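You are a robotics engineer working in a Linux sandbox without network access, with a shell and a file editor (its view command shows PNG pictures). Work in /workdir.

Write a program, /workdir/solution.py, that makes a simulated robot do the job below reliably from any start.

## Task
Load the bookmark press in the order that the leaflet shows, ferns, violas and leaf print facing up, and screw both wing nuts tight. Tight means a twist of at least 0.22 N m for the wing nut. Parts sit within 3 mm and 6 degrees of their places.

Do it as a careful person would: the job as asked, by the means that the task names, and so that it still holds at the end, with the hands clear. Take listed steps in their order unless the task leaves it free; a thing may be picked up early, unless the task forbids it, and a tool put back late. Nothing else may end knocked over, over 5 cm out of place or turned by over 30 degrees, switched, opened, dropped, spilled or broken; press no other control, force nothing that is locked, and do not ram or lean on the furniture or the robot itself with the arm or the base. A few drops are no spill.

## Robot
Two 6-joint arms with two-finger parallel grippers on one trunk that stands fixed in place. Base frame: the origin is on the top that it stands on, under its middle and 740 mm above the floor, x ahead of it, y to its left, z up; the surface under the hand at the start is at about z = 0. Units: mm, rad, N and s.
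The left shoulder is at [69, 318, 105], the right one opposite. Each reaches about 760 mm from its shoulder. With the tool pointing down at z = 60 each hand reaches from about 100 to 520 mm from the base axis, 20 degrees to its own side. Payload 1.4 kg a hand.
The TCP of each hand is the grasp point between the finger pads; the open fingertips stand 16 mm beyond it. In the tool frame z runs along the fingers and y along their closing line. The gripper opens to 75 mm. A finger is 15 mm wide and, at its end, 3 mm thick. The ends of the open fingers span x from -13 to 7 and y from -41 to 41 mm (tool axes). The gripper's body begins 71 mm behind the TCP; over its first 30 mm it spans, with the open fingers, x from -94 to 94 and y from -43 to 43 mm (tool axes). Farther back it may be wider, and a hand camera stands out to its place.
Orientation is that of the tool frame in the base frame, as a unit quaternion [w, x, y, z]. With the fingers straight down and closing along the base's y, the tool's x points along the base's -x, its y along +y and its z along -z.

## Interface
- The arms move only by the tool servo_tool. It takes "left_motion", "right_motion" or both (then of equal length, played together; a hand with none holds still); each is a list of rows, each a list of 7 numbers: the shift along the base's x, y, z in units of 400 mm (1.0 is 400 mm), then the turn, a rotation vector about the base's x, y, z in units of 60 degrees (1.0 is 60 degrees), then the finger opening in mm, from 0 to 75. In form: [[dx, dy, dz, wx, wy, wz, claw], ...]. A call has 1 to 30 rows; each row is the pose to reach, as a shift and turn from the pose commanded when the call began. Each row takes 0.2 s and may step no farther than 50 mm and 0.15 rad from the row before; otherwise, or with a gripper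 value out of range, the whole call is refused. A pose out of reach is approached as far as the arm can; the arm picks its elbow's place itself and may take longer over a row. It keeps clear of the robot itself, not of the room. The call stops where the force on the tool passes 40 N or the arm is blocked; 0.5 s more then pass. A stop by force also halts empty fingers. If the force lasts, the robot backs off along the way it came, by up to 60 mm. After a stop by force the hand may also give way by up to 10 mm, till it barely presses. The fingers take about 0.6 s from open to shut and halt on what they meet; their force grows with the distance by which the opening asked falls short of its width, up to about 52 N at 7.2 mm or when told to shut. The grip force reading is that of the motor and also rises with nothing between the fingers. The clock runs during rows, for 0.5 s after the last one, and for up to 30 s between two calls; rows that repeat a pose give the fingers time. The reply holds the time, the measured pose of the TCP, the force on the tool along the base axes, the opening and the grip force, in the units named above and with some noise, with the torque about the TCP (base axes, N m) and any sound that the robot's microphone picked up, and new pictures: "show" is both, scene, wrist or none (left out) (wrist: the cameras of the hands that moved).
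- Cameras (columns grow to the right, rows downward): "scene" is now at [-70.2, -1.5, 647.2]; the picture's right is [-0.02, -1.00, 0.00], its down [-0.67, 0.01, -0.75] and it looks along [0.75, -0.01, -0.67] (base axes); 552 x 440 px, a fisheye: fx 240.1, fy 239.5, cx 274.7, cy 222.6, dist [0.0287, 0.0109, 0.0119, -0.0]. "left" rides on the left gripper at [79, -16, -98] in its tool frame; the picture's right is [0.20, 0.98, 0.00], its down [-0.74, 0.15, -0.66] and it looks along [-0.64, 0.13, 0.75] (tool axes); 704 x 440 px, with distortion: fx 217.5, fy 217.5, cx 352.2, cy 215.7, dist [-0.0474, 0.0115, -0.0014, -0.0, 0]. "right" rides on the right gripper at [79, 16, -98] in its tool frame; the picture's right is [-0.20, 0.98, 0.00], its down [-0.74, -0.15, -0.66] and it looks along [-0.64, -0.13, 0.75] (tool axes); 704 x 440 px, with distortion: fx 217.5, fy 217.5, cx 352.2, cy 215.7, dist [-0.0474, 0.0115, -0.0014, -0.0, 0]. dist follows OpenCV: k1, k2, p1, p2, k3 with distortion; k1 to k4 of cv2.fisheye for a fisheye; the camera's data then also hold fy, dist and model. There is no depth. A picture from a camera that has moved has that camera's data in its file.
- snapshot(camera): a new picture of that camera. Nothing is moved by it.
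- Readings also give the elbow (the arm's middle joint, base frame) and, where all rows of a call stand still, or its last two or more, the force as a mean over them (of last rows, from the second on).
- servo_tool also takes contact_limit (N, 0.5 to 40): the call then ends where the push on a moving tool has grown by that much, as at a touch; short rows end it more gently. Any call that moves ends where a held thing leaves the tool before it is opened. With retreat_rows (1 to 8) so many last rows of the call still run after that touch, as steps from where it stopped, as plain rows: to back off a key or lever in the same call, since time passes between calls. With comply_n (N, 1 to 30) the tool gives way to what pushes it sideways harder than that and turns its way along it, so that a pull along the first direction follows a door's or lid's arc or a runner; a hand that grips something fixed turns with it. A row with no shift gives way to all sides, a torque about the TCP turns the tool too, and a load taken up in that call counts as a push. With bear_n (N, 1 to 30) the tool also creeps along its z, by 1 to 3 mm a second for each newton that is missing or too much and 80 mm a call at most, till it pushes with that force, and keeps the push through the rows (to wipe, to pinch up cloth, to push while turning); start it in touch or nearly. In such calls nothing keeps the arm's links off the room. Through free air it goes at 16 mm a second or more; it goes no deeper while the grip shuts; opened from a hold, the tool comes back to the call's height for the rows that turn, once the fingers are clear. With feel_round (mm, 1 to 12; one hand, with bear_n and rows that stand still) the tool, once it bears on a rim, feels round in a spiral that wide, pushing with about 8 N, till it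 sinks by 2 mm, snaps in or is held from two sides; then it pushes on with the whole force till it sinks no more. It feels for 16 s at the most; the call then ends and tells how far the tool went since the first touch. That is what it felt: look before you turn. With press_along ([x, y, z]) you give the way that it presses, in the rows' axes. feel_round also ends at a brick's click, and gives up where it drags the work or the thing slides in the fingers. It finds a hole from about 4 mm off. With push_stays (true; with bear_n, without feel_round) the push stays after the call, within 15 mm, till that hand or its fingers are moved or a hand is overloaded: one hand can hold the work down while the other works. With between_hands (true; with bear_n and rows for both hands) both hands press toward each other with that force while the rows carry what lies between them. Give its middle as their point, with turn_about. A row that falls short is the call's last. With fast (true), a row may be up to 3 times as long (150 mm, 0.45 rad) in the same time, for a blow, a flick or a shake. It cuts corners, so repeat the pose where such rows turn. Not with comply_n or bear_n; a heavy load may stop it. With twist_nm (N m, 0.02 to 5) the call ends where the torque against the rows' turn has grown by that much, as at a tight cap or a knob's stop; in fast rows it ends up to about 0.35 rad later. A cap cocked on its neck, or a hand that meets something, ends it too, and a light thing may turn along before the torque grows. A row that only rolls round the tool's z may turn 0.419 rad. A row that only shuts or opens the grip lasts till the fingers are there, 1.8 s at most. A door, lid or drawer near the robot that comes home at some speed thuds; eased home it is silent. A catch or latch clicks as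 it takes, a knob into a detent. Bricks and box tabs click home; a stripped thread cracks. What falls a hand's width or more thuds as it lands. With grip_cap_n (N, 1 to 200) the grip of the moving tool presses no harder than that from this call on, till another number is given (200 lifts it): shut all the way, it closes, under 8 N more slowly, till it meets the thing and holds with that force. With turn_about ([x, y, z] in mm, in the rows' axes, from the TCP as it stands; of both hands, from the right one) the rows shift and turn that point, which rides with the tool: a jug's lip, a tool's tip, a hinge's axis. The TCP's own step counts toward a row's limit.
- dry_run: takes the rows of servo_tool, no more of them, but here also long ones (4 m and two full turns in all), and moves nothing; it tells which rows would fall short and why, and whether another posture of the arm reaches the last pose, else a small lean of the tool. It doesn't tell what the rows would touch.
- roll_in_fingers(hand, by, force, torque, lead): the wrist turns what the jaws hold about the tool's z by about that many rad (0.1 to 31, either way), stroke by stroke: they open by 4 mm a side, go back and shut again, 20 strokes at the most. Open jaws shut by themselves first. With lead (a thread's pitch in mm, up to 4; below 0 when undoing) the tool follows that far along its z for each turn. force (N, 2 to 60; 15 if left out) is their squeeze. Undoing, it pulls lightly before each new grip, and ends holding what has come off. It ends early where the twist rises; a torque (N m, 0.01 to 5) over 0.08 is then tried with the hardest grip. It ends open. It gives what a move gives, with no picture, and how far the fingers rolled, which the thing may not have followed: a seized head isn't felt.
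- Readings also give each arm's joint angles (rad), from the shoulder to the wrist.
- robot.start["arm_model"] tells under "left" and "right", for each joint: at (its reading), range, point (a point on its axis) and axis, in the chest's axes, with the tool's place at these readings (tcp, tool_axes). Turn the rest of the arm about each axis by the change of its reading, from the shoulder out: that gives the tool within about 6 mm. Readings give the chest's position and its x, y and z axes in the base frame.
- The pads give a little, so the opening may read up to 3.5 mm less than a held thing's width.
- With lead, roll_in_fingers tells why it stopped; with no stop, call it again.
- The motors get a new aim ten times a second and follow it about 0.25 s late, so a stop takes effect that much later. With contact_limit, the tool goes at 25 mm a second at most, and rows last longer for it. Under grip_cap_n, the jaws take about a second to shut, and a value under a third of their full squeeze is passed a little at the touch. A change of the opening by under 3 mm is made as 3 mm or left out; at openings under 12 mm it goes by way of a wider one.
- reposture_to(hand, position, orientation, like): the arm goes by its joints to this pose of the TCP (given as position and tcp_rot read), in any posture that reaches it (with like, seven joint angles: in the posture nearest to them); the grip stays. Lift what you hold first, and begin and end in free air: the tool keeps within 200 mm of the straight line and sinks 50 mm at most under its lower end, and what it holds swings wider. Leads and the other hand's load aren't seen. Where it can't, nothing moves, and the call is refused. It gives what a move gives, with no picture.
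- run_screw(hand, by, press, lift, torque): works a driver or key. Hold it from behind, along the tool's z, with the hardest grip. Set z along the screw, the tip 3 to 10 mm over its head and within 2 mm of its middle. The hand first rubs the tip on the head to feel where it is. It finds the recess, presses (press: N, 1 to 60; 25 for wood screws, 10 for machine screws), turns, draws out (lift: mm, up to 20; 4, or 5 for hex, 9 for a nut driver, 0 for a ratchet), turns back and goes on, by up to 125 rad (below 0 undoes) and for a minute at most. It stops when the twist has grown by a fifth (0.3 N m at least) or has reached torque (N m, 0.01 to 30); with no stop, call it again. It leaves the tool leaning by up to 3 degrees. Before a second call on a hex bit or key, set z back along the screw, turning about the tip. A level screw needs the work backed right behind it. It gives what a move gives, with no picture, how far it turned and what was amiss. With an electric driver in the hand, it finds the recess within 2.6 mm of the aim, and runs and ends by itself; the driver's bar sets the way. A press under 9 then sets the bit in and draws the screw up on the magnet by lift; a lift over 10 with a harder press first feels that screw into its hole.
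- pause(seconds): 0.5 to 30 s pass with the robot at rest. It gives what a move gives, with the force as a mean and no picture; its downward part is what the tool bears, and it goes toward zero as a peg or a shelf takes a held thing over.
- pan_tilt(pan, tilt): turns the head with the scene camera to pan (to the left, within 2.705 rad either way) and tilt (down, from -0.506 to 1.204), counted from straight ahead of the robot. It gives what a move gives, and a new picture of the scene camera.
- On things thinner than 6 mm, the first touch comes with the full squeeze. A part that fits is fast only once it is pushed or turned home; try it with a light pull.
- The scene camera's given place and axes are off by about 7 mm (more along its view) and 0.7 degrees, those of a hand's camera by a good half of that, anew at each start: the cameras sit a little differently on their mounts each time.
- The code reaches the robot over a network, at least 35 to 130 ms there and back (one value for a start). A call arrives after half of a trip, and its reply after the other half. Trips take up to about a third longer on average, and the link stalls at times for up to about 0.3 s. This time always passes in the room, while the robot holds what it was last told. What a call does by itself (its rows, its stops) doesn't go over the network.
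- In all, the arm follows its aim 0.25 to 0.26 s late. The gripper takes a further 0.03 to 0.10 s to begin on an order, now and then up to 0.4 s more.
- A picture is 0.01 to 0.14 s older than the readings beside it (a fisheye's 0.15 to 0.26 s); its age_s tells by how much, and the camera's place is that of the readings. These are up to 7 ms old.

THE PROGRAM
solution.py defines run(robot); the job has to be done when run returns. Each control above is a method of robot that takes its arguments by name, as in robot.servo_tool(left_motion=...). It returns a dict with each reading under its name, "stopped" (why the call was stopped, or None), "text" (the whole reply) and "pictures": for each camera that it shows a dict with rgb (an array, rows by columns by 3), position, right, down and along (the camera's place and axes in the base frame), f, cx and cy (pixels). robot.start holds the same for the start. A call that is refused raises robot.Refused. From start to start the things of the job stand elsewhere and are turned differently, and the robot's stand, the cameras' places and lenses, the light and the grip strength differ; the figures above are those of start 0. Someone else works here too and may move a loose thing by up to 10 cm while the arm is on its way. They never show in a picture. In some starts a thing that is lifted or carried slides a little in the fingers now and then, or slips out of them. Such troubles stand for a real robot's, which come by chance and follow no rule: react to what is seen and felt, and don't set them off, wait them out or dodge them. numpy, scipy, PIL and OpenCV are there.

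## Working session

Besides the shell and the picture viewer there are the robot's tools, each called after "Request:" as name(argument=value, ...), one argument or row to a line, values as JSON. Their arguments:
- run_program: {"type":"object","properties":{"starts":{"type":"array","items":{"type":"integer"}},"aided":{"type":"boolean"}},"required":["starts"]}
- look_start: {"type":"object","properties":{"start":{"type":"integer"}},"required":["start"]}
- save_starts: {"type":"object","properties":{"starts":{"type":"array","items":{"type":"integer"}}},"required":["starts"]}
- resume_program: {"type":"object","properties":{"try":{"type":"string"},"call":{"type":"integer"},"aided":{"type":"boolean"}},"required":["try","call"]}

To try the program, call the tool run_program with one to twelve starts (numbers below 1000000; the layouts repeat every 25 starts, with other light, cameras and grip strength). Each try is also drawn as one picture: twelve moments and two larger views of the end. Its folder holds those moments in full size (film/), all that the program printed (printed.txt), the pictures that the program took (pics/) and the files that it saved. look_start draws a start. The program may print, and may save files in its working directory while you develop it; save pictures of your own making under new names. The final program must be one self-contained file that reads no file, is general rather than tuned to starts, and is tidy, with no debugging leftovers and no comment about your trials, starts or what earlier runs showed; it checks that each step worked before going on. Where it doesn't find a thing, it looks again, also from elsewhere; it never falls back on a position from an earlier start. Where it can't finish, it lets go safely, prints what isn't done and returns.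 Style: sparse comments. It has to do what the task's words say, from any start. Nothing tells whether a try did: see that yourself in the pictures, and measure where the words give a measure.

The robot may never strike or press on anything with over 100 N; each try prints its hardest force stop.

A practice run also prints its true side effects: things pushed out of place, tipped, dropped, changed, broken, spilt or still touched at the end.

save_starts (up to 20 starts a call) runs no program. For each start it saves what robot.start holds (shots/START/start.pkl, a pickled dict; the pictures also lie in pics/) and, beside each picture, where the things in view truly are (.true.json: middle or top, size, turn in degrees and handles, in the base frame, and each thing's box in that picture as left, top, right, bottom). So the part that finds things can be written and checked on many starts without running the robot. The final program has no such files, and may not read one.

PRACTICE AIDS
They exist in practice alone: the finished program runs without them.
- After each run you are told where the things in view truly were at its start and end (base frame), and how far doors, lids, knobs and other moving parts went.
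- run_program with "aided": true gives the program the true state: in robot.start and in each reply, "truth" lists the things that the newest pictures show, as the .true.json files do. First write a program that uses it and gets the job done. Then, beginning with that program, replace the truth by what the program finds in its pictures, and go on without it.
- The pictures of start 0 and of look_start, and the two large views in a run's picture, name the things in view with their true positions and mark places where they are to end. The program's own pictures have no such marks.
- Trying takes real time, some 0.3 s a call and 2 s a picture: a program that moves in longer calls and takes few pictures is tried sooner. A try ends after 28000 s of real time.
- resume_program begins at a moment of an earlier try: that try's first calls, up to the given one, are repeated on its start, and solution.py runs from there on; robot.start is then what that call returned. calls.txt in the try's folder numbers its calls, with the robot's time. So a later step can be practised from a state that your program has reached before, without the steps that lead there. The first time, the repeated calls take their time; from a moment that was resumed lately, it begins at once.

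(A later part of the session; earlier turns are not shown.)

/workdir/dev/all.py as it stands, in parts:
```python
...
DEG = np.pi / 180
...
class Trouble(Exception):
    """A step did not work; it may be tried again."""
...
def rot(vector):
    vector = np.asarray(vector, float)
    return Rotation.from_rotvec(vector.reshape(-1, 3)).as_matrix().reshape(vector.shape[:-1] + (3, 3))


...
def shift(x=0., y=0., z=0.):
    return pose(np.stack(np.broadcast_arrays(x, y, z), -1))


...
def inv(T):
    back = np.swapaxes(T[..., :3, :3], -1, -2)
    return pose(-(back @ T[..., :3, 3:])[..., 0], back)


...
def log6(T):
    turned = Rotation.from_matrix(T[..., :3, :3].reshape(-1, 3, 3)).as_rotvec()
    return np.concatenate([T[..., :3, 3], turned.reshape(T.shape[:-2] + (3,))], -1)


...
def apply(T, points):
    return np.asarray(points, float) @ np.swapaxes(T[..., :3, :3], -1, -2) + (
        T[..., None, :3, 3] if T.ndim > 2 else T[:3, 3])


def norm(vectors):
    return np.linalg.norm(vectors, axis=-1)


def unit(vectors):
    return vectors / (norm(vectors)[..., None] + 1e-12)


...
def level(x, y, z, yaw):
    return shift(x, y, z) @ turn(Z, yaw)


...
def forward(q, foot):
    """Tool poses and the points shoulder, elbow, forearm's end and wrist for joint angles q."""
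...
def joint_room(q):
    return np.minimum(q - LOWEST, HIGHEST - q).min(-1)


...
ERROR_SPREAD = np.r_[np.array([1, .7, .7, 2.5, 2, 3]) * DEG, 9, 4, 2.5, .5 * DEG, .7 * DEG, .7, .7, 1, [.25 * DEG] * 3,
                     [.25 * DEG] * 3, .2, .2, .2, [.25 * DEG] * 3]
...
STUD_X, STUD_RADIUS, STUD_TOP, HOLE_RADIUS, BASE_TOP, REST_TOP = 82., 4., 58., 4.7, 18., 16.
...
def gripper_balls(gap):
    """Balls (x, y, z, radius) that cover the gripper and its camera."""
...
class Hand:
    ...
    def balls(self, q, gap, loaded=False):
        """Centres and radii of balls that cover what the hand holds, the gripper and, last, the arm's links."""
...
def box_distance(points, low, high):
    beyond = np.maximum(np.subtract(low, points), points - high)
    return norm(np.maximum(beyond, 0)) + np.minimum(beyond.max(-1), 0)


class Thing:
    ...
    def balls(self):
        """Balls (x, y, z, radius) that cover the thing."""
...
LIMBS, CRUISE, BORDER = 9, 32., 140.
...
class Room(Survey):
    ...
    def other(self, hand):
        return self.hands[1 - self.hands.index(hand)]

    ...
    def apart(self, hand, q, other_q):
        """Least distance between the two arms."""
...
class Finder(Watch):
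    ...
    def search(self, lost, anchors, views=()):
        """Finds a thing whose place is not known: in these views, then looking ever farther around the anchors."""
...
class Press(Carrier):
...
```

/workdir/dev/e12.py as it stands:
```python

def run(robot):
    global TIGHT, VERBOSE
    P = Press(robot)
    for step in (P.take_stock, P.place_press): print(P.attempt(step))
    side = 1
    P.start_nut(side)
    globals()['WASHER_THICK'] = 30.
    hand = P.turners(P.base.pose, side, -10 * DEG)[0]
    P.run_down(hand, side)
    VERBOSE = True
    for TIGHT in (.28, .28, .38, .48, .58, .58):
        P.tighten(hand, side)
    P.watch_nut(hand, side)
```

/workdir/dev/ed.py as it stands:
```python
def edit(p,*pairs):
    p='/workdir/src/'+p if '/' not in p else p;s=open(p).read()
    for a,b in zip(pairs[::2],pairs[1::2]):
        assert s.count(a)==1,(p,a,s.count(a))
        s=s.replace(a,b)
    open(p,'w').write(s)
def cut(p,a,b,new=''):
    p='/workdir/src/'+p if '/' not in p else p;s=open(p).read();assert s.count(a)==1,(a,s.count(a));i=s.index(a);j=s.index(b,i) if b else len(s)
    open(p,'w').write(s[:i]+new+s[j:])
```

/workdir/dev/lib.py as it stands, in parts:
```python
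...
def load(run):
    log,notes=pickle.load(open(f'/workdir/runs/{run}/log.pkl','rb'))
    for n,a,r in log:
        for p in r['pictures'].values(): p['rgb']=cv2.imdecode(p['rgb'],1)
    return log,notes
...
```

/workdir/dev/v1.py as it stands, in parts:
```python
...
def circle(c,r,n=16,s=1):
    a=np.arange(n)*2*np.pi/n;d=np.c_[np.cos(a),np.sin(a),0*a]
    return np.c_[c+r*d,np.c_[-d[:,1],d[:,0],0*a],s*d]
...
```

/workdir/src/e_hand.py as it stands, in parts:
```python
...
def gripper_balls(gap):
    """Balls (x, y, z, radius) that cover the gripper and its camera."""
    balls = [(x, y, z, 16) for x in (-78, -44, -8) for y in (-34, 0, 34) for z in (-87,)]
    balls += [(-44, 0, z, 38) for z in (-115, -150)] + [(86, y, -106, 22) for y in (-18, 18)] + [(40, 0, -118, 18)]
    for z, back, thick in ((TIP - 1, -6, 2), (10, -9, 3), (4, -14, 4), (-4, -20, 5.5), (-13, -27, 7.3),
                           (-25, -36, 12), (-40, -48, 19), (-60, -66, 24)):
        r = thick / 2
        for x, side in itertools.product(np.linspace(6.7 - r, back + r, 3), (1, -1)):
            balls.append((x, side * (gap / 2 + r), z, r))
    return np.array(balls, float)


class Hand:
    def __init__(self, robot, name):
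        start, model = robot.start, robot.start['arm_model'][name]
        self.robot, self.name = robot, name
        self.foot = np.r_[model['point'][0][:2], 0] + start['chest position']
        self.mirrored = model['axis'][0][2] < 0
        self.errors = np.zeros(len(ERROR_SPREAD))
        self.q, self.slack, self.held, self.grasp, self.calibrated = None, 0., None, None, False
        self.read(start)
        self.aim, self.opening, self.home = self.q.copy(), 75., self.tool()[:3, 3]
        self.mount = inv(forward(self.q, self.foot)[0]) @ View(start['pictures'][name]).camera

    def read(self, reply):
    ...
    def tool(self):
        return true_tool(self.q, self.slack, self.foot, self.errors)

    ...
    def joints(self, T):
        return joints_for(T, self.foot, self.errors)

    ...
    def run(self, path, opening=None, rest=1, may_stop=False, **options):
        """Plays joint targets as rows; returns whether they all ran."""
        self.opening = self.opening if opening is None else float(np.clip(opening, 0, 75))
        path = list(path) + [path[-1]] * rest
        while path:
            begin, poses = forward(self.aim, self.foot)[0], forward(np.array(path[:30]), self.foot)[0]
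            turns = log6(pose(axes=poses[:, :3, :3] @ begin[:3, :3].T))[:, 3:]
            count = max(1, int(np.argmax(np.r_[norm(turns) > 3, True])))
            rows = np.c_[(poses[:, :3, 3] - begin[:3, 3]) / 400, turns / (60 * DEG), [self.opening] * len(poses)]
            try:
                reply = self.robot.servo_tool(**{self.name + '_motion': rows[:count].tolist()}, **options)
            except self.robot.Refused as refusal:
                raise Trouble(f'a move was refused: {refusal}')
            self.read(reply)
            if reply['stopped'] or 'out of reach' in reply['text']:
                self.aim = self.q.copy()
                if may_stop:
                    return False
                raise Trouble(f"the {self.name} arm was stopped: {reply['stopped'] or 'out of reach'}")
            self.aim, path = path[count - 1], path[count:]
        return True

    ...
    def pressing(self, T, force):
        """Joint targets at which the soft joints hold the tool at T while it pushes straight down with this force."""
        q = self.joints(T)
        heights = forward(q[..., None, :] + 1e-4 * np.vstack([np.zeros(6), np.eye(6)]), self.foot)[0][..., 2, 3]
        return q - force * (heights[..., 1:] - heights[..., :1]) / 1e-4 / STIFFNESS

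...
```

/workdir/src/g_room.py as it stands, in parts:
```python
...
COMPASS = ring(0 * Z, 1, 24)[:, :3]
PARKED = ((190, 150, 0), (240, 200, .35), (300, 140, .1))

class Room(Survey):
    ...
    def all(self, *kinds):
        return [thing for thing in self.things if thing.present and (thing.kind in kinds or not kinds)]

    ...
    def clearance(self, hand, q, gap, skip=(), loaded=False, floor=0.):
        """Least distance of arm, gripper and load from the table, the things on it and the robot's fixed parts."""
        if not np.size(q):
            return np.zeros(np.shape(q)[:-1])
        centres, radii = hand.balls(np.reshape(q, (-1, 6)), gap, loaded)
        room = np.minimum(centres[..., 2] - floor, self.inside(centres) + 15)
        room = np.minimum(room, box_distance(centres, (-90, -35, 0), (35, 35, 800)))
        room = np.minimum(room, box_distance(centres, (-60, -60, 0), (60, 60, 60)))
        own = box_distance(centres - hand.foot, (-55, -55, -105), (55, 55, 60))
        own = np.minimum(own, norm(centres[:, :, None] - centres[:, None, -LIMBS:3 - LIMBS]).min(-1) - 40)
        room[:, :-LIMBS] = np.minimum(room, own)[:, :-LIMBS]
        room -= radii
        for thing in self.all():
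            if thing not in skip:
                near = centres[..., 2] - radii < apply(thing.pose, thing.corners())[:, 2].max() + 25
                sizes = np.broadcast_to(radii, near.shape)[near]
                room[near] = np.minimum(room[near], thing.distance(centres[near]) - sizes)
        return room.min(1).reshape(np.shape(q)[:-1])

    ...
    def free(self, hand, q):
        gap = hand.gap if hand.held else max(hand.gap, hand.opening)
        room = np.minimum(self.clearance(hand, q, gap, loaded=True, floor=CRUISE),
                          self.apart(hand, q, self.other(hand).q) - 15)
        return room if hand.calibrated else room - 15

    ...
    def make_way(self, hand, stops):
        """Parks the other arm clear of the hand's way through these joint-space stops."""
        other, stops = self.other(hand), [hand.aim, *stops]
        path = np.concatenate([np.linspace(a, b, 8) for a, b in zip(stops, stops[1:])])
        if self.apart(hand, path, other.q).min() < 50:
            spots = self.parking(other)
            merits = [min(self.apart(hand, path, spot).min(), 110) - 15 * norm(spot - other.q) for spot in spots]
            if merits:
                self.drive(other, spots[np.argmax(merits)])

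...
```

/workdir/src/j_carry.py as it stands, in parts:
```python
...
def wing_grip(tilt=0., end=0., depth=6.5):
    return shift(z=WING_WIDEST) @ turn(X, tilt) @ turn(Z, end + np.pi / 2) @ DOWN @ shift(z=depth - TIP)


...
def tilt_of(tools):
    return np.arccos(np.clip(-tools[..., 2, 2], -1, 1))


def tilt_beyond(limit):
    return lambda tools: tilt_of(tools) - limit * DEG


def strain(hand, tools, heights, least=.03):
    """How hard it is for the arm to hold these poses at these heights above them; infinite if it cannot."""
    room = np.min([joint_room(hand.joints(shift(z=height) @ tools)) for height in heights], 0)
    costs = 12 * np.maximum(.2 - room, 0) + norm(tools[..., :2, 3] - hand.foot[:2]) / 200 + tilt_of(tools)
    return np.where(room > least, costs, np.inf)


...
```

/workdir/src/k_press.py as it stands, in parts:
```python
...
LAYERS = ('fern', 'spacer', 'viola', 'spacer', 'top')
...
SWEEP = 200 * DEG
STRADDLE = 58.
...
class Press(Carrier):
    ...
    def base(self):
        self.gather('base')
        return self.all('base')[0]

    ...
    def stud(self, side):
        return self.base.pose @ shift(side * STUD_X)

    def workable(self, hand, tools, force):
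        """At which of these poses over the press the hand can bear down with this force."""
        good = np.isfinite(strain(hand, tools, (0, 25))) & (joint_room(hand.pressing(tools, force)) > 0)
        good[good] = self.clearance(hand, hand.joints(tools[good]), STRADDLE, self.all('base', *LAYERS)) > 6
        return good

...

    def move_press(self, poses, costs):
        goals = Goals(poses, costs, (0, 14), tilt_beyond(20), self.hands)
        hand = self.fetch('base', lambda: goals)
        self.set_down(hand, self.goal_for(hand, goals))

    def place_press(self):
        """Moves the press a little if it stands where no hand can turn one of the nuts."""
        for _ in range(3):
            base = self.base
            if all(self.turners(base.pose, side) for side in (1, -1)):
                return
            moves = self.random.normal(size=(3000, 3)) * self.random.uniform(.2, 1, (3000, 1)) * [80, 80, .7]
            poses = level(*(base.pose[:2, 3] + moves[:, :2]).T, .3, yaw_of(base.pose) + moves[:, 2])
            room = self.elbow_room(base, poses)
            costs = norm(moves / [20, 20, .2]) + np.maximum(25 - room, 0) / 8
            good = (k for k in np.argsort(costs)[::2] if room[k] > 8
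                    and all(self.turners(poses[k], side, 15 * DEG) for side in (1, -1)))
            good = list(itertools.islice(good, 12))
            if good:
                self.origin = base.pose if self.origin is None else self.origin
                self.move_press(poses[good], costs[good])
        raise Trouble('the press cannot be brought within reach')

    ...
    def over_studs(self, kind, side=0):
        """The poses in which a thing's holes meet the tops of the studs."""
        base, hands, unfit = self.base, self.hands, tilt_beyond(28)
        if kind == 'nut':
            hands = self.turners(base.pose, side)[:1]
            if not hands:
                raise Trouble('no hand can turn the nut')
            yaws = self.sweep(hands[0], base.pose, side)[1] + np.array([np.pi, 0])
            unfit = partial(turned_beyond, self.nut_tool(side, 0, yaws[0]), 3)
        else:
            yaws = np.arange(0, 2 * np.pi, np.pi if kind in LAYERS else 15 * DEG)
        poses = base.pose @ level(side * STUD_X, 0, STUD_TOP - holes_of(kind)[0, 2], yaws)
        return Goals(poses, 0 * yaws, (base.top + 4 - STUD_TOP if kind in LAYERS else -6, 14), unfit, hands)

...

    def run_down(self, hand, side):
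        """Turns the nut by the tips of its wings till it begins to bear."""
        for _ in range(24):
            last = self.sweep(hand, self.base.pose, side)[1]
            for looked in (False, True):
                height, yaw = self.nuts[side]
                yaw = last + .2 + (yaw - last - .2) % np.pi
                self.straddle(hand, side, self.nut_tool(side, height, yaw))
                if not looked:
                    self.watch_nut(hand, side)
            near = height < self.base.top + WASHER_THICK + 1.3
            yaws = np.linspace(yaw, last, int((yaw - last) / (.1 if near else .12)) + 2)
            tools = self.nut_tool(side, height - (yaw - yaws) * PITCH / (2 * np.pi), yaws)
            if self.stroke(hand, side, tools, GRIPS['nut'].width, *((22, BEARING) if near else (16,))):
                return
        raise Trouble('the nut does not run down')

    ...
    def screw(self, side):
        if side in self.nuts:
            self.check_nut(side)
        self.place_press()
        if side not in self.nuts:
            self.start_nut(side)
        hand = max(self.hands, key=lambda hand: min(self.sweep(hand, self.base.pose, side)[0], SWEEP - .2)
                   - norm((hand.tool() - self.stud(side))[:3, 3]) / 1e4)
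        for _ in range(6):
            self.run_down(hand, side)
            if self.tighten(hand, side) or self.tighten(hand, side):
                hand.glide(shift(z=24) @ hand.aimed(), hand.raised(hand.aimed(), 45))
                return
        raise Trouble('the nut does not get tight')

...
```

```bash
cd /workdir/dev && cat > t19.py <<'EOF'
from lib import *
import re,collections
out=pickle.load(open('../runs/027_start2/dry.pkl','rb'))
class R: pass
r=R();r.start=pickle.load(open(f'../shots/2/start.pkl','rb'));P=Press(r);P.extent[:]=5000
H={h.name:h for h in P.hands}
good=[];bad=[];oth=[]
for name,foot,path,txt in out:
    h=H[name];ang=norm(log6(inv(forward(h.q,foot)[0])@forward(path,foot)[0])[:,3:])
    if ang.max()>2.8: continue
    m=re.search(r'\(row (\d+): ([^;]*);',txt)
    if not m: good+=[(name,foot,q) for q in path[[-1,-8]]] if 'every' in txt else [];continue
    k=int(m[1])-1
    if k>8 and 'body' in m[2]: bad.append((name,foot,path[k],m[2]));good.append((name,foot,path[k-1]))
    if 'other' in m[2]: oth.append(P.apart(h,path[k],P.other(h).q).round())
print(len(good),len(bad),oth)
pickle.dump((good,bad),open('self.pkl','wb'))
def parts(n,q):
    h=H[n];c,r=h.balls(q,75);loc=gripper_balls(75)
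    D={'pole':box_distance(c,(-90,-35,0),(35,35,800))-r,'plate':box_distance(c,(-60,-60,0),(60,60,60))-r,
       'foot':(box_distance(c-h.foot,(-55,-55,-105),(55,55,60))-r)[:-LIMBS],'upper':(norm(c[:,None]-c[None,-LIMBS:3-LIMBS]).min(-1)-40-r)[:-LIMBS]}
    k=min(D,key=lambda k:D[k].min());i=D[k].argmin();return k,(tuple(loc[i,:3].round().astype(int).tolist()) if i<len(loc) else i-len(loc)),D[k].min()
G=collections.defaultdict(lambda:([],[]))
for j,S in enumerate((bad,good)):
    for b in S:
        k,i,d=parts(b[0],b[2]);G[b[0][0],k,i][j].append(d)
for k in sorted(G,key=str):
    b,g=G[k]
    if b: print(k,len(b),np.percentile(b,[0,50,90,100]).round(),'good min',np.min(g or [0]).round())
EOF
python3 t19.py
```

```text
1435 265 [np.float64(32.0), np.float64(32.0), np.float64(26.0), np.float64(28.0), np.float64(15.0)]
('l', 'foot', (-15, 44, -25)) 1 [-4. -4. -4. -4.] good min 0
('l', 'foot', (-21, 47, -40)) 1 [-4. -4. -4. -4.] good min -11.0
('l', 'foot', (-3, -47, -40)) 3 [-21. -11.  -4.  -2.] good min -21.0
('l', 'foot', (-3, 47, -40)) 2 [-9. -4.  0.  1.] good min -6.0
('l', 'foot', (-30, -50, -60)) 2 [-15. -15. -14. -14.] good min -13.0
('l', 'foot', (-30, 50, -60)) 2 [-10.  -7.  -5.  -5.] good min -3.0
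('l', 'foot', (-5, -50, -60)) 9 [-14.   0.  10.  27.] good min -15.0
('l', 'foot', (-5, 50, -60)) 9 [-11.  -4.  14.  17.] good min -10.0
('l', 'foot', (-54, -50, -60)) 4 [-15.  -4.  -1.  -0.] good min -13.0
('l', 'foot', (-54, 50, -60)) 1 [-10. -10. -10. -10.] good min -7.0
('l', 'foot', (-78, -34, -87)) 2 [-9.  4. 15. 17.] good min -7.0
('l', 'foot', (-8, -34, -87)) 1 [-4. -4. -4. -4.] good min 0
('l', 'foot', (3, -41, -13)) 1 [-10. -10. -10. -10.] good min -8.0
('l', 'foot', (6, -38, 15)) 1 [-13. -13. -13. -13.] good min -11.0
('l', 'foot', (6, 38, 15)) 2 [-18.  -9.  -2.   0.] good min -13.0
('l', 'foot', (86, -18, -106)) 11 [-26. -13.   4.   8.] good min -33.0
('l', 'foot', (86, 18, -106)) 7 [-36. -19.  -7.  -7.] good min -42.0
('l', 'plate', (-5, -38, 15)) 1 [-22. -22. -22. -22.] good min 0
('l', 'plate', (86, 18, -106)) 1 [-25. -25. -25. -25.] good min 11.0
('l', 'pole', (86, -18, -106)) 1 [-21. -21. -21. -21.] good min -41.0
('l', 'pole', np.int64(4)) 1 [-8. -8. -8. -8.] good min -6.0
('l', 'pole', np.int64(5)) 1 [-18. -18. -18. -18.] good min -4.0
('l', 'pole', np.int64(8)) 1 [2. 2. 2. 2.] good min -45.0
('l', 'upper', (86, -18, -106)) 6 [-16. -12.  -6.  -3.] good min -14.0
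('l', 'upper', (86, 18, -106)) 4 [-31. -24. -15. -12.] good min -30.0
('r', 'foot', (-21, -47, -40)) 4 [-20.  -7.   9.  13.] good min -18.0
('r', 'foot', (-21, 47, -40)) 1 [-17. -17. -17. -17.] good min -27.0
('r', 'foot', (-3, -47, -40)) 6 [-11.   3.   4.   5.] good min -8.0
('r', 'foot', (-3, 47, -40)) 5 [-19.  -9.  -1.   4.] good min -18.0
('r', 'foot', (-30, -50, -60)) 6 [-21.  -3.  16.  29.] good min -26.0
('r', 'foot', (-30, 50, -60)) 2 [-5. -4. -3. -3.] good min -5.0
('r', 'foot', (-38, -47, -40)) 1 [-19. -19. -19. -19.] good min -17.0
('r', 'foot', (-38, 47, -40)) 1 [-14. -14. -14. -14.] good min -12.0
('r', 'foot', (-44, 0, -115)) 1 [-3. -3. -3. -3.] good min -0.0
('r', 'foot', (-5, -50, -60)) 19 [-18.   2.   9.  10.] good min -16.0
('r', 'foot', (-5, 38, 15)) 1 [-0. -0. -0. -0.] good min 3.0
('r', 'foot', (-5, 50, -60)) 16 [-18.  -1.   6.  13.] good min -16.0
('r', 'foot', (-54, -50, -60)) 5 [-6. -0. 16. 26.] good min -10.0
('r', 'foot', (-54, 50, -60)) 6 [-7.  7. 20. 30.] good min -7.0
('r', 'foot', (-78, -34, -87)) 2 [-6.  4. 12. 14.] good min -4.0
('r', 'foot', (-8, -34, -87)) 1 [-11. -11. -11. -11.] good min -9.0
('r', 'foot', (-8, 34, -87)) 3 [-7. -6. -5. -5.] good min -8.0
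('r', 'foot', (0, 38, 15)) 1 [-23. -23. -23. -23.] good min 0
('r', 'foot', (1, 44, -25)) 2 [-22. -17. -12. -11.] good min -21.0
('r', 'foot', (5, -39, 10)) 1 [-9. -9. -9. -9.] good min 0
('r', 'foot', (6, -38, 15)) 2 [-1. -0.  0.  0.] good min -7.0
('r', 'foot', (6, 38, 15)) 4 [-6. -3.  0.  1.] good min -21.0
('r', 'foot', (86, -18, -106)) 21 [-52. -14.  -3.  22.] good min -53.0
('r', 'foot', (86, 18, -106)) 18 [-36. -12.  -6.   9.] good min -34.0
('r', 'plate', (-12, 40, 4)) 3 [-19. -16. -15. -15.] good min 0
('r', 'plate', (-17, 40, -4)) 1 [-12. -12. -12. -12.] good min -13.0
('r', 'plate', (-3, 47, -40)) 1 [38. 38. 38. 38.] good min 13.0
('r', 'plate', (0, 38, 15)) 1 [-22. -22. -22. -22.] good min 0
('r', 'plate', (4, 40, -4)) 1 [-14. -14. -14. -14.] good min 13.0
('r', 'plate', (6, -38, 15)) 1 [-16. -16. -16. -16.] good min -15.0
('r', 'pole', (-5, 50, -60)) 2 [-21. -19. -17. -17.] good min -15.0
('r', 'pole', (-54, 50, -60)) 1 [-22. -22. -22. -22.] good min -29.0
('r', 'pole', (-78, 34, -87)) 4 [-26. -13.  -4.  -2.] good min -21.0
('r', 'pole', (86, -18, -106)) 1 [-44. -44. -44. -44.] good min -45.0
('r', 'pole', (86, 18, -106)) 5 [-42. -40. -28. -20.] good min -42.0
('r', 'pole', np.int64(4)) 1 [26. 26. 26. 26.] good min -1.0
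('r', 'pole', np.int64(8)) 2 [-51. -32. -17. -14.] good min -46.0
('r', 'upper', (86, -18, -106)) 12 [-36. -19.  -3.  -1.] good min -35.0
('r', 'upper', (86, 18, -106)) 25 [-17. -13.  -9.   4.] good min -15.0
```

```bash
cd /workdir/dev && cat > t20.py <<'EOF'
from lib import *
good,bad=pickle.load(open('self.pkl','rb'))
bad.append(('right',bad[0][1],np.array([-1.44,-0.27,2.57,1.17,1.01,1.03]),''))
def pts(S,gap=75):
    q=np.array([b[2] for b in S]);f=np.array([b[1] for b in S]);T,L=forward(q,f);loc=gripper_balls(gap)
    return apply(T,loc[:,:3])-f[:,None],loc,q,T,f,L
cb,loc,qb,Tb,fb,Lb=pts(bad);cg,_,qg,Tg,fg,Lg=pts(good)
rb=(norm(cb[...,:2])-loc[:,3]);rg=(norm(cg[...,:2])-loc[:,3])
near=norm((Tb[:,:3,3])[:,:2])>190
print(np.percentile(rb.min(1)[near],[0,10,50,75,90,97,100]),np.percentile(rg.min(1),[0,3,10,30,50]))
for k in np.argsort(-rb.min(1)*near)[:30]:
    i=rb[k].argmin();print(bad[k][0][0],rb[k,i].round(),loc[i],cb[k,i].round(),qb[k],'pitch %.0f'%((qb[k,1:4].sum()-np.pi)/DEG))
print(rb[-1].min())
im=np.full((700,1400,3),255,np.uint8)
for q,col in((qg,(0,160,0)),(qb[near],(0,0,255))):
    for x in q: cv2.circle(im,(int((x[2]-2.0)*600),int(700-(x[3]+.2)*380)),2,col,-1)
for c,r,col in((cg,rg,(0,160,0)),(cb[near],rb[near],(0,0,255))):
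    for x,y in zip(c,r): p=x[y.argmin()];p=unit(p[:2])*y.min();cv2.circle(im,(int(1000+p[0]*3),int(350-p[1]*3)),2,col,-1)
cv2.imwrite('../a.png',im)
EOF
python3 t20.py
```

```text
[-17.08   6.89  49.95  61.87  69.88  82.83  94.45] [-16.8    5.62  31.47  63.75  85.34]
r 94.0 [  86.  -18. -106.   22.] [ 63. -98.  39.] [-1.85 -0.33  2.45  1.03  1.57  0.87] pitch 0
r 89.0 [ -5.3 -49.5 -60.   12. ] [63. 80. 19.] [ 0.47 -0.16  2.38  1.27  1.28  1.12] pitch 20
l 88.0 [ -5.3 -49.5 -60.   12. ] [34. 94. 18.] [ 1.15 -0.41  2.4   1.16  1.57  1.03] pitch 0
l 88.0 [ -5.3  49.5 -60.   12. ] [ 54.  84. -27.] [ 1.24 -0.39  2.57  0.96  1.57 -1.29] pitch 0
r 87.0 [-54.   49.5 -60.   12. ] [ 17. -97.   6.] [-1.41 -0.37  2.45  1.17  1.54 -1.8 ] pitch 6
l 87.0 [  86.  -18. -106.   22.] [  27. -105.   84.] [-1.45  0.22  2.16  1.35  1.3   0.13] pitch 33
l 84.0 [ -5.3  49.5 -60.   12. ] [ 52.  81. -14.] [ 1.26 -0.43  2.54  1.04  1.57 -1.32] pitch 0
l 82.0 [-54.  -49.5 -60.   12. ] [39. 86. -6.] [ 1.16 -0.47  2.53  1.09  1.57  1.74] pitch 0
r 82.0 [ -5.3  49.5 -60.   12. ] [ 48. -80.   4.] [-0.97 -0.42  2.46  1.11  1.57 -0.99] pitch 0
r 81.0 [ -5.3 -49.5 -60.   12. ] [ 55.  74. -25.] [ 0.77 -0.41  2.57  0.98  1.57  1.15] pitch 0
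r 80.0 [-29.65 -49.5  -60.    12.  ] [ 66. -65. -37.] [-1.01 -0.48  2.66  0.92  1.34  1.24] pitch -3
l 80.0 [ -5.3 -49.5 -60.   12. ] [ 65. -66. -13.] [-1.37 -0.48  2.61  1.    1.17  1.07] pitch -1
r 79.0 [ -5.3  49.5 -60.   12. ] [50. 76. -3.] [ 1.2  -0.45  2.51  1.09  1.57 -1.22] pitch 0
l 79.0 [  86.  -18. -106.   22.] [ 81. -60.  45.] [-1.46 -0.32  2.42  1.05  1.57  0.73] pitch 0
r 77.0 [ -5.3 -49.5 -60.   12. ] [ 46. -76.   4.] [-1.26 -0.42  2.47  1.15  1.58  1.27] pitch 4
r 76.0 [-54.   49.5 -60.   12. ] [ 70. -53. -10.] [-0.37 -0.07  2.47  1.22  1.8  -1.78] pitch 27
r 73.0 [-54.  -49.5 -60.   12. ] [ 67. -53. -12.] [-0.76 -0.51  2.57  1.08  1.57  1.94] pitch 0
l 73.0 [-54.  -49.5 -60.   12. ] [54. 65. 12.] [ 0.96 -0.54  2.48  1.19  1.57  1.64] pitch 0
r 71.0 [ -5.3 -49.5 -60.   12. ] [47. 69. -2.] [ 0.63 -0.52  2.54  1.13  1.57  1.36] pitch 0
r 71.0 [-54.  -49.5 -60.   12. ] [ 38. -74. -24.] [-1.44 -0.27  2.57  1.17  1.01  1.03] pitch 19
l 70.0 [ -5.3  49.5 -60.   12. ] [ 44.  70. -12.] [ 1.28 -0.5   2.57  1.05  1.84 -0.79] pitch -2
r 70.0 [ -5.3 -49.5 -60.   12. ] [ 39. -72.   6.] [-1.19 -0.49  2.49  1.15  1.57  1.07] pitch 0
r 70.0 [-54.  -49.5 -60.   12. ] [55. 60. 18.] [ 0.81 -0.44  2.45  1.26  1.58  1.82] pitch 7
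l 70.0 [-30.   43.5 -25.    6. ] [ 47.  60. -28.] [ 1.36  0.15  2.39  1.38  1.91 -0.95] pitch 45
r 69.0 [ -5.3  49.5 -60.   12. ] [ 62. -53.  -1.] [-0.41 -0.43  2.52  1.13  1.9  -0.74] pitch 4
r 69.0 [  86.   18. -106.   22.] [-28. -87.  24.] [-0.62 -0.73  2.64  0.96  1.7  -0.79] pitch -15
r 69.0 [ -5.3  49.5 -60.   12. ] [ 66. -46.  14.] [-0.59 -0.49  2.46  1.18  1.57 -0.93] pitch 0
r 69.0 [-54.   49.5 -60.   12. ] [ 77. -25.  19.] [-0.02 -0.52  2.47  1.25  1.86 -1.65] pitch 4
r 69.0 [-54.   49.5 -60.   12. ] [75. 30. -8.] [ 0.25 -0.55  2.57  1.12  1.57 -1.56] pitch 0
r 69.0 [-54.   49.5 -60.   12. ] [43. 68. -9.] [ 0.95 -0.64  2.59  1.09  1.62 -1.56] pitch -5
70.96605478816892
```

View /workdir/a.png

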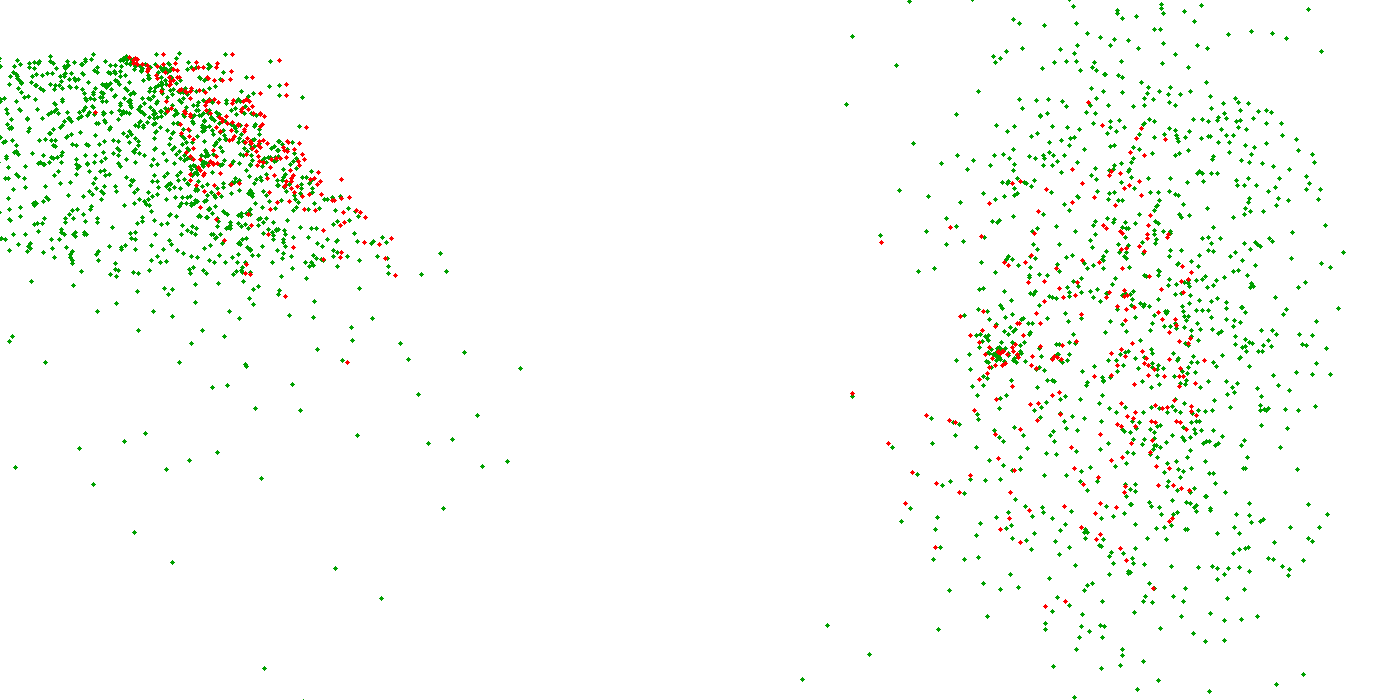

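```bash
cd /workdir/dev && cat > t21.py <<'EOF'
from lib import *
from scipy.optimize import least_squares
good,bad=pickle.load(open('self.pkl','rb'))
def prep(S):
    q=np.array([b[2] for b in S]);f=np.array([b[1] for b in S]);T,L=forward(q,f)
    k=(norm(T[:,:2,3])>150)&(norm(L[:,3,:2])>150)&(q[:,2]>2)
    q=q[k].copy();left=np.array([b[0]=='left' for b in S])[k];T,L=forward(q,0*Z)
    return T,L,q,left
B,Gd=prep(bad),prep(good);print(len(B[0]),len(Gd[0]))
def seg(c,a,b):
    d=b-a;t=(((c-a)*d).sum(-1)/(d*d).sum(-1)).clip(0,1);return norm(c-a-t[...,None]*d)
def dist(p,D,full=False):
    T,L,q,left=D;b=p[4:].reshape(-1,4);b=np.vstack([b,b*[1,-1,1,1]]);c=apply(T,b[:,:3])
    d1=seg(c,-105*Z,p[0]*Z)-50;d2=seg(c,L[:,None,0],L[:,None,1])-p[1]
    side=rot(q[:,:1]*Z)[:,None,:,1];d3=seg(c,L[:,None,0]-p[2]*side,L[:,None,0]+p[2]*side)-p[3]
    d=np.stack([d1,d2,d3],-1)-b[:,3,None]
    return d if full else d.min((1,2))
rng=np.random.default_rng(0);res=[]
for t in range(14):
    p0=np.r_[0,40,25,40,86,18,-106,22,-10,50,-70,25,-70,40,-87,25,0,40,0,10,-44,30,-130,40]+rng.normal(size=24)*8*(t>0)
    f=lambda p:np.r_[2*np.maximum(dist(p,B),0),np.maximum(-dist(p,Gd),0),(p-p0)*.03]
    r=least_squares(f,p0,loss='soft_l1',f_scale=3,max_nfev=60);res.append((r.cost,r.x))
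res.sort(key=lambda r:r[0])
for c,p in res[:3]: print(round(c),p[:4].round(),p[4:].reshape(-1,4).round().tolist(),np.percentile(dist(p,B),[5,50,90,97,100]).round(),np.percentile(dist(p,Gd),[0,1,5,10]).round())
p=res[0][1];d=dist(p,B,True);print(np.bincount(d.reshape(len(d),-1).argmin(1),minlength=30).reshape(-1,3).T)
d=dist(p,B)
for k in np.argsort(-d)[:8]: print(d[k].round(),B[2][k],B[3][k])
EOF
python3 t21.py
```

```text
232 945
3013 [-17.  53.  46.  41.] [[82.0, 23.0, -119.0, 3.0], [1.0, 54.0, -60.0, 5.0], [-68.0, 45.0, -64.0, 18.0], [11.0, 51.0, 2.0, -12.0], [-18.0, 136.0, -81.0, -40.0]] [-11.  -2.   4.   8.  25.] [-35. -18.  -5.  -3.]
3386 [-22.  30.  61.  21.] [[89.0, 24.0, -119.0, 20.0], [-2.0, 69.0, -68.0, 21.0], [-68.0, 47.0, -62.0, 39.0], [26.0, 59.0, 2.0, -3.0], [-47.0, 23.0, -128.0, 47.0]] [-12.  -2.   5.  14.  24.] [-28. -16.  -6.  -3.]
3503 [ 5. 50. 20. 27.] [[91.0, 21.0, -116.0, -2.0], [1.0, 51.0, -82.0, 23.0], [-67.0, 42.0, -64.0, 24.0], [-2.0, 33.0, -4.0, 12.0], [-38.0, 9.0, -129.0, 42.0]] [-16.  -2.   5.  14.  22.] [-26. -19.  -6.  -3.]
[[ 0  0  0  1  0  0  0  0  0  2]
 [44 32 10 16  5 33 24 18 17  9]
 [ 1  0  0  7  0  5  3  0  4  1]]
25.0 [-1.85 -0.33  2.45  1.03  1.57  0.87] False
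25.0 [ 1.19 -0.34  2.44  1.04  1.57  1.05] False
16.0 [ 1.15 -0.41  2.4   1.16  1.57  1.03] True
16.0 [-1.17 -0.34  2.49  0.99  1.57  0.68] True
13.0 [-0.94 -0.16  2.37  1.18  1.92  0.68] False
11.0 [-1.41 -0.37  2.45  1.17  1.54 -1.8 ] False
9.0 [ 0.05 -0.21  2.37  1.01  1.51 -0.03] False
8.0 [ 1.2  -0.45  2.51  1.09  1.57 -1.22] False
```

```bash
cd /workdir && cat > /tmp/ed3.py <<'EOF'
exec(open('/workdir/dev/ed.py').read())
edit('e_hand.py',
"    balls = [(x, y, z, 16) for x in (-78, -44, -8) for y in (-34, 0, 34) for z in (-87,)]\n",
"    balls = [(x, y, -87, 16) for x in (-78, -44, -8) for y in (-34, 0, 34)]\n    balls += [(x, y, -72, 12) for x in (-56, -5) for y in (-50, 50)]\n",
"        self.errors = np.zeros(len(ERROR_SPREAD))\n", "        self.errors, self.berth = np.zeros(len(ERROR_SPREAD)), 0.\n",
"                self.aim = self.q.copy()\n", "                self.aim = self.q.copy()\n                self.berth += 7 * ('would meet' in reply['text'])\n")
edit('g_room.py',
"""        room = np.minimum(room, box_distance(centres, (-90, -35, 0), (35, 35, 800)))
        room = np.minimum(room, box_distance(centres, (-60, -60, 0), (60, 60, 60)))
        own = box_distance(centres - hand.foot, (-55, -55, -105), (55, 55, 60))
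        own = np.minimum(own, norm(centres[:, :, None] - centres[:, None, -LIMBS:3 - LIMBS]).min(-1) - 40)
        room[:, :-LIMBS] = np.minimum(room, own)[:, :-LIMBS]
""", """        for box in TRUNK:
            room = np.minimum(room, box_distance(centres, *box) - hand.berth)
        own = box_distance(centres - hand.foot, (0, 0, -105), (0, 0, 10)) - 70
        own = np.minimum(own, norm(centres[:, :, None] - centres[:, None, -LIMBS:3 - LIMBS]).min(-1) - 40)
        room[:, :-LIMBS] = np.minimum(room, own - hand.berth)[:, :-LIMBS]
""",
"PARKED =", "TRUNK = (((-90, -35, 0), (35, 35, 800)), ((-60, -60, 0), (60, 60, 60)))\nPARKED =",
"self.apart(hand, q, self.other(hand).q) - 15)", "self.apart(hand, q, self.other(hand).q) - 22 - hand.berth)",
".min() < 50:", ".min() < 58 + hand.berth:", ".min(), 110)", ".min(), 120)")
edit('j_carry.py',
"""    room = np.min([joint_room(hand.joints(shift(z=height) @ tools)) for height in heights], 0)
    costs = 12 * np.maximum(.2 - room, 0) + norm(tools[..., :2, 3] - hand.foot[:2]) / 200 + tilt_of(tools)
""", """    q = np.array([hand.joints(shift(z=height) @ tools) for height in heights])
    room, folded = joint_room(q).min(0), np.maximum(q[0, ..., 2] - 2.2, 0)
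    costs = 12 * np.maximum(.2 - room, 0) + 8 * folded + norm(tools[..., :2, 3] - hand.foot[:2]) / 200 + tilt_of(tools)
""")
cut('k_press.py', "    def workable(", "    def move_press", '''    def workable(self, hand, tools, force, spare=0.):
        """At which of these poses over the press the hand can bear down with this force, with so much to spare."""
        good = np.isfinite(strain(hand, tools, (0, 20), .01 + spare / 300))
        good &= joint_room(hand.pressing(tools, force)) > spare / 300
        good[good] = self.clearance(hand, hand.joints(tools[good]), STRADDLE, self.all('base', *LAYERS)) > spare
        return good

    def sweep(self, hand, frame, side, spare=0.):
        """Length and clockwise end of the widest range through which the hand can turn a nut on this stud."""
        yaws = np.arange(72) * 5 * DEG
        good = self.workable(hand, frame @ level(side * STUD_X, 0, 47, yaws) @ wing_grip(), 25, spare)
        runs = [np.argmin(np.r_[np.roll(good, -k), False]) - 1 for k in range(len(yaws))]
        length = max(runs) * 5 * DEG
        return length, yaws[np.argmax(runs)] + max(length - SWEEP, 0) / 2

    def turners(self, frame, side, spare=0.):
        return [hand for hand in self.hands if self.sweep(hand, frame, side, spare)[0] > SWEEP + (spare - 6) * DEG]

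    def turner(self, side):
        """The hand that is to turn the nut on this stud, and the yaw at which its strokes end."""
        for spare in (25, 12, 5, 0):
            for hand in self.turners(self.base.pose, side, spare):
                return hand, self.sweep(hand, self.base.pose, side, spare)[1]
        raise Trouble('no hand can turn the nut')

''')
edit('k_press.py',
"if all(self.turners(base.pose, side) for side in (1, -1)):", "if all(self.turners(base.pose, side, spare) for side in sides):",
"def place_press(self):", "def place_press(self, sides=(1, -1), spare=8.):",
"all(self.turners(poses[k], side, 15 * DEG) for side in (1, -1)))", "all(self.turners(poses[k], side, 16) for side in sides))",
"""            hands = self.turners(base.pose, side)[:1]
            if not hands:
                raise Trouble('no hand can turn the nut')
            yaws = self.sweep(hands[0], base.pose, side)[1] + np.array([np.pi, 0])
""", """            hand, last = self.turner(side)
            hands, yaws = [hand], last + np.array([np.pi, 0])
""",
"def run_down(self, hand, side):", "def run_down(self, hand, side, last):",
"            last = self.sweep(hand, self.base.pose, side)[1]\n            for looked", "            for looked",
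"        self.place_press()\n", "        self.place_press([side], 3.)\n",
"""        hand = max(self.hands, key=lambda hand: min(self.sweep(hand, self.base.pose, side)[0], SWEEP - .2)
                   - norm((hand.tool() - self.stud(side))[:3, 3]) / 1e4)
""", "        hand, last = self.turner(side)\n",
"self.run_down(hand, side)", "self.run_down(hand, side, last)")
edit('/workdir/dev/e12.py', "hand = P.turners(P.base.pose, side, -10 * DEG)[0]", "hand, last = P.turner(side)", "P.run_down(hand, side)", "P.run_down(hand, side, last)")
edit('/workdir/dev/p1.py', "20*DEG", "tilt_beyond(20)")
EOF
python3 /tmp/ed3.py; dev/b.sh dev/e12.py; cd dev; (python3 p1.py > b.txt 2>&1 &)
```

```text
(no output)
```

Request:
run_program(
  starts=[2],
  aided=true,
)

```text
start 2: the program crashed; ended at 491 s after 228 calls; force stops 0; side effects: none; picture: runs/028_start2/film.png
truly, at the start (base frame, mm): bookmark press base middle [189.0, -216.0, 29.0], turned 103.0 degrees; fern blotter middle [245.0, 45.0, 18.0], turned 3.0 degrees; corrugated spacer middle [305.0, -417.0, 18.0], turned 32.0 degrees; viola blotter middle [248.0, -34.0, 18.0], turned 3.0 degrees; corrugated spacer middle [241.0, 125.0, 18.0], turned 3.0 degrees; press top board middle [348.0, -485.0, 22.0], turned 32.0 degrees; wide washer middle [316.0, -207.0, 19.0], turned -74.0 degrees; wide washer middle [328.0, -249.0, 19.0], turned -74.0 degrees; wing nut middle [447.0, -134.0, 9.0], turned -113.0 degrees; wing nut middle [459.0, -214.0, 9.0], turned -142.0 degrees; wing nut board middle [322.0, -228.0, 10.0], turned -74.0 degrees; press board rest middle [326.0, -451.0, 8.0], turned -58.0 degrees; leaflet middle [613.0, -171.0, 133.0], turned -90.0 degrees; yard pothos middle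 [687.0, 405.0, 87.0], turned -95.0 degrees; blotter rest middle [245.0, 45.0, 8.0], turned -87.0 degrees
truly, at the end (base frame, mm): bookmark press base middle [195.0, -228.0, 29.0], turned 107.0 degrees; fern blotter middle [245.0, 45.0, 18.0], turned 3.0 degrees; corrugated spacer middle [305.0, -417.0, 18.0], turned 32.0 degrees; viola blotter middle [248.0, -34.0, 18.0], turned 3.0 degrees; corrugated spacer middle [241.0, 125.0, 18.0], turned 3.0 degrees; press top board middle [348.0, -485.0, 22.0], turned 32.0 degrees; wide washer middle [316.0, -207.0, 19.0], turned -74.0 degrees; wing nut middle [447.0, -134.0, 9.0], turned -113.0 degrees; wing nut middle [171.0, -150.0, 58.0], turned 42.0 degrees; wing nut board middle [322.0, -228.0, 10.0], turned -74.0 degrees; blotter rest middle [245.0, 45.0, 8.0], turned -87.0 degrees; press board rest middle [326.0, -451.0, 8.0], turned -58.0 degrees; leaflet middle [613.0, -171.0, 133.0], turned -90.0 degrees; yard pothos middle [687.0, 405.0, 87.0], turned -95.0 degrees
None
#63 moved press [-3.1 -28.2 0.4 0.1 -0.2 3.4]
None
#228 TROUBLE the right arm was stopped: stopped in row 1 (right hand): the held thing left the tool; the commanded pose is now the measured one run/_logged_run/stroke/run_down/run
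cpu 97 MB 429
Traceback (most recent call last):
  File "solution.py", line 2289, in run
    try: _run(rec)
         ~~~~^^^^^
  File "solution.py", line 2262, in run
    P.run_down(hand, side, last)
    ~~~~~~~~~~^^^^^^^^^^^^^^^^^^
  File "solution.py", line 2080, in run_down
    if self.stroke(hand, side, tools, GRIPS['nut'].width, *((22, BEARING) if near else (16,))):
       ~~~~~~~~~~~^^^^^^^^^^^^^^^^^^^^^^^^^^^^^^^^^^^^^^^^^^^^^^^^^^^^^^^^^^^^^^^^^^^^^^^^^^^^
  File "solution.py", line 2201, in g
    r = f(s, *a, **k)
  File "solution.py", line 2052, in stroke
    hand.run([q], rest=0)
    ~~~~~~~~^^^^^^^^^^^^^
  File "solution.py", line 2176, in _logged_run
    q0, a0 = s.q.copy(), s.aim.copy(); r = _hand_run(s, path, *a, **k); NOTES['moves'].append((s.name, q0, a0, np.array(path), s.q.copy(), r, bool(s.held))); return r
                                           ~~~~~~~~~^^^^^^^^^^^^^^^^^^
  File "solution.py", line 806, in run
    raise Trouble(f"the {self.name} arm was stopped: {reply['stopped'] or 'out of reach'}")
<run_path>.Trouble: the right arm was stopped: stopped in row 1 (right hand): the held thing left the tool; the commanded pose is now the measured one
```

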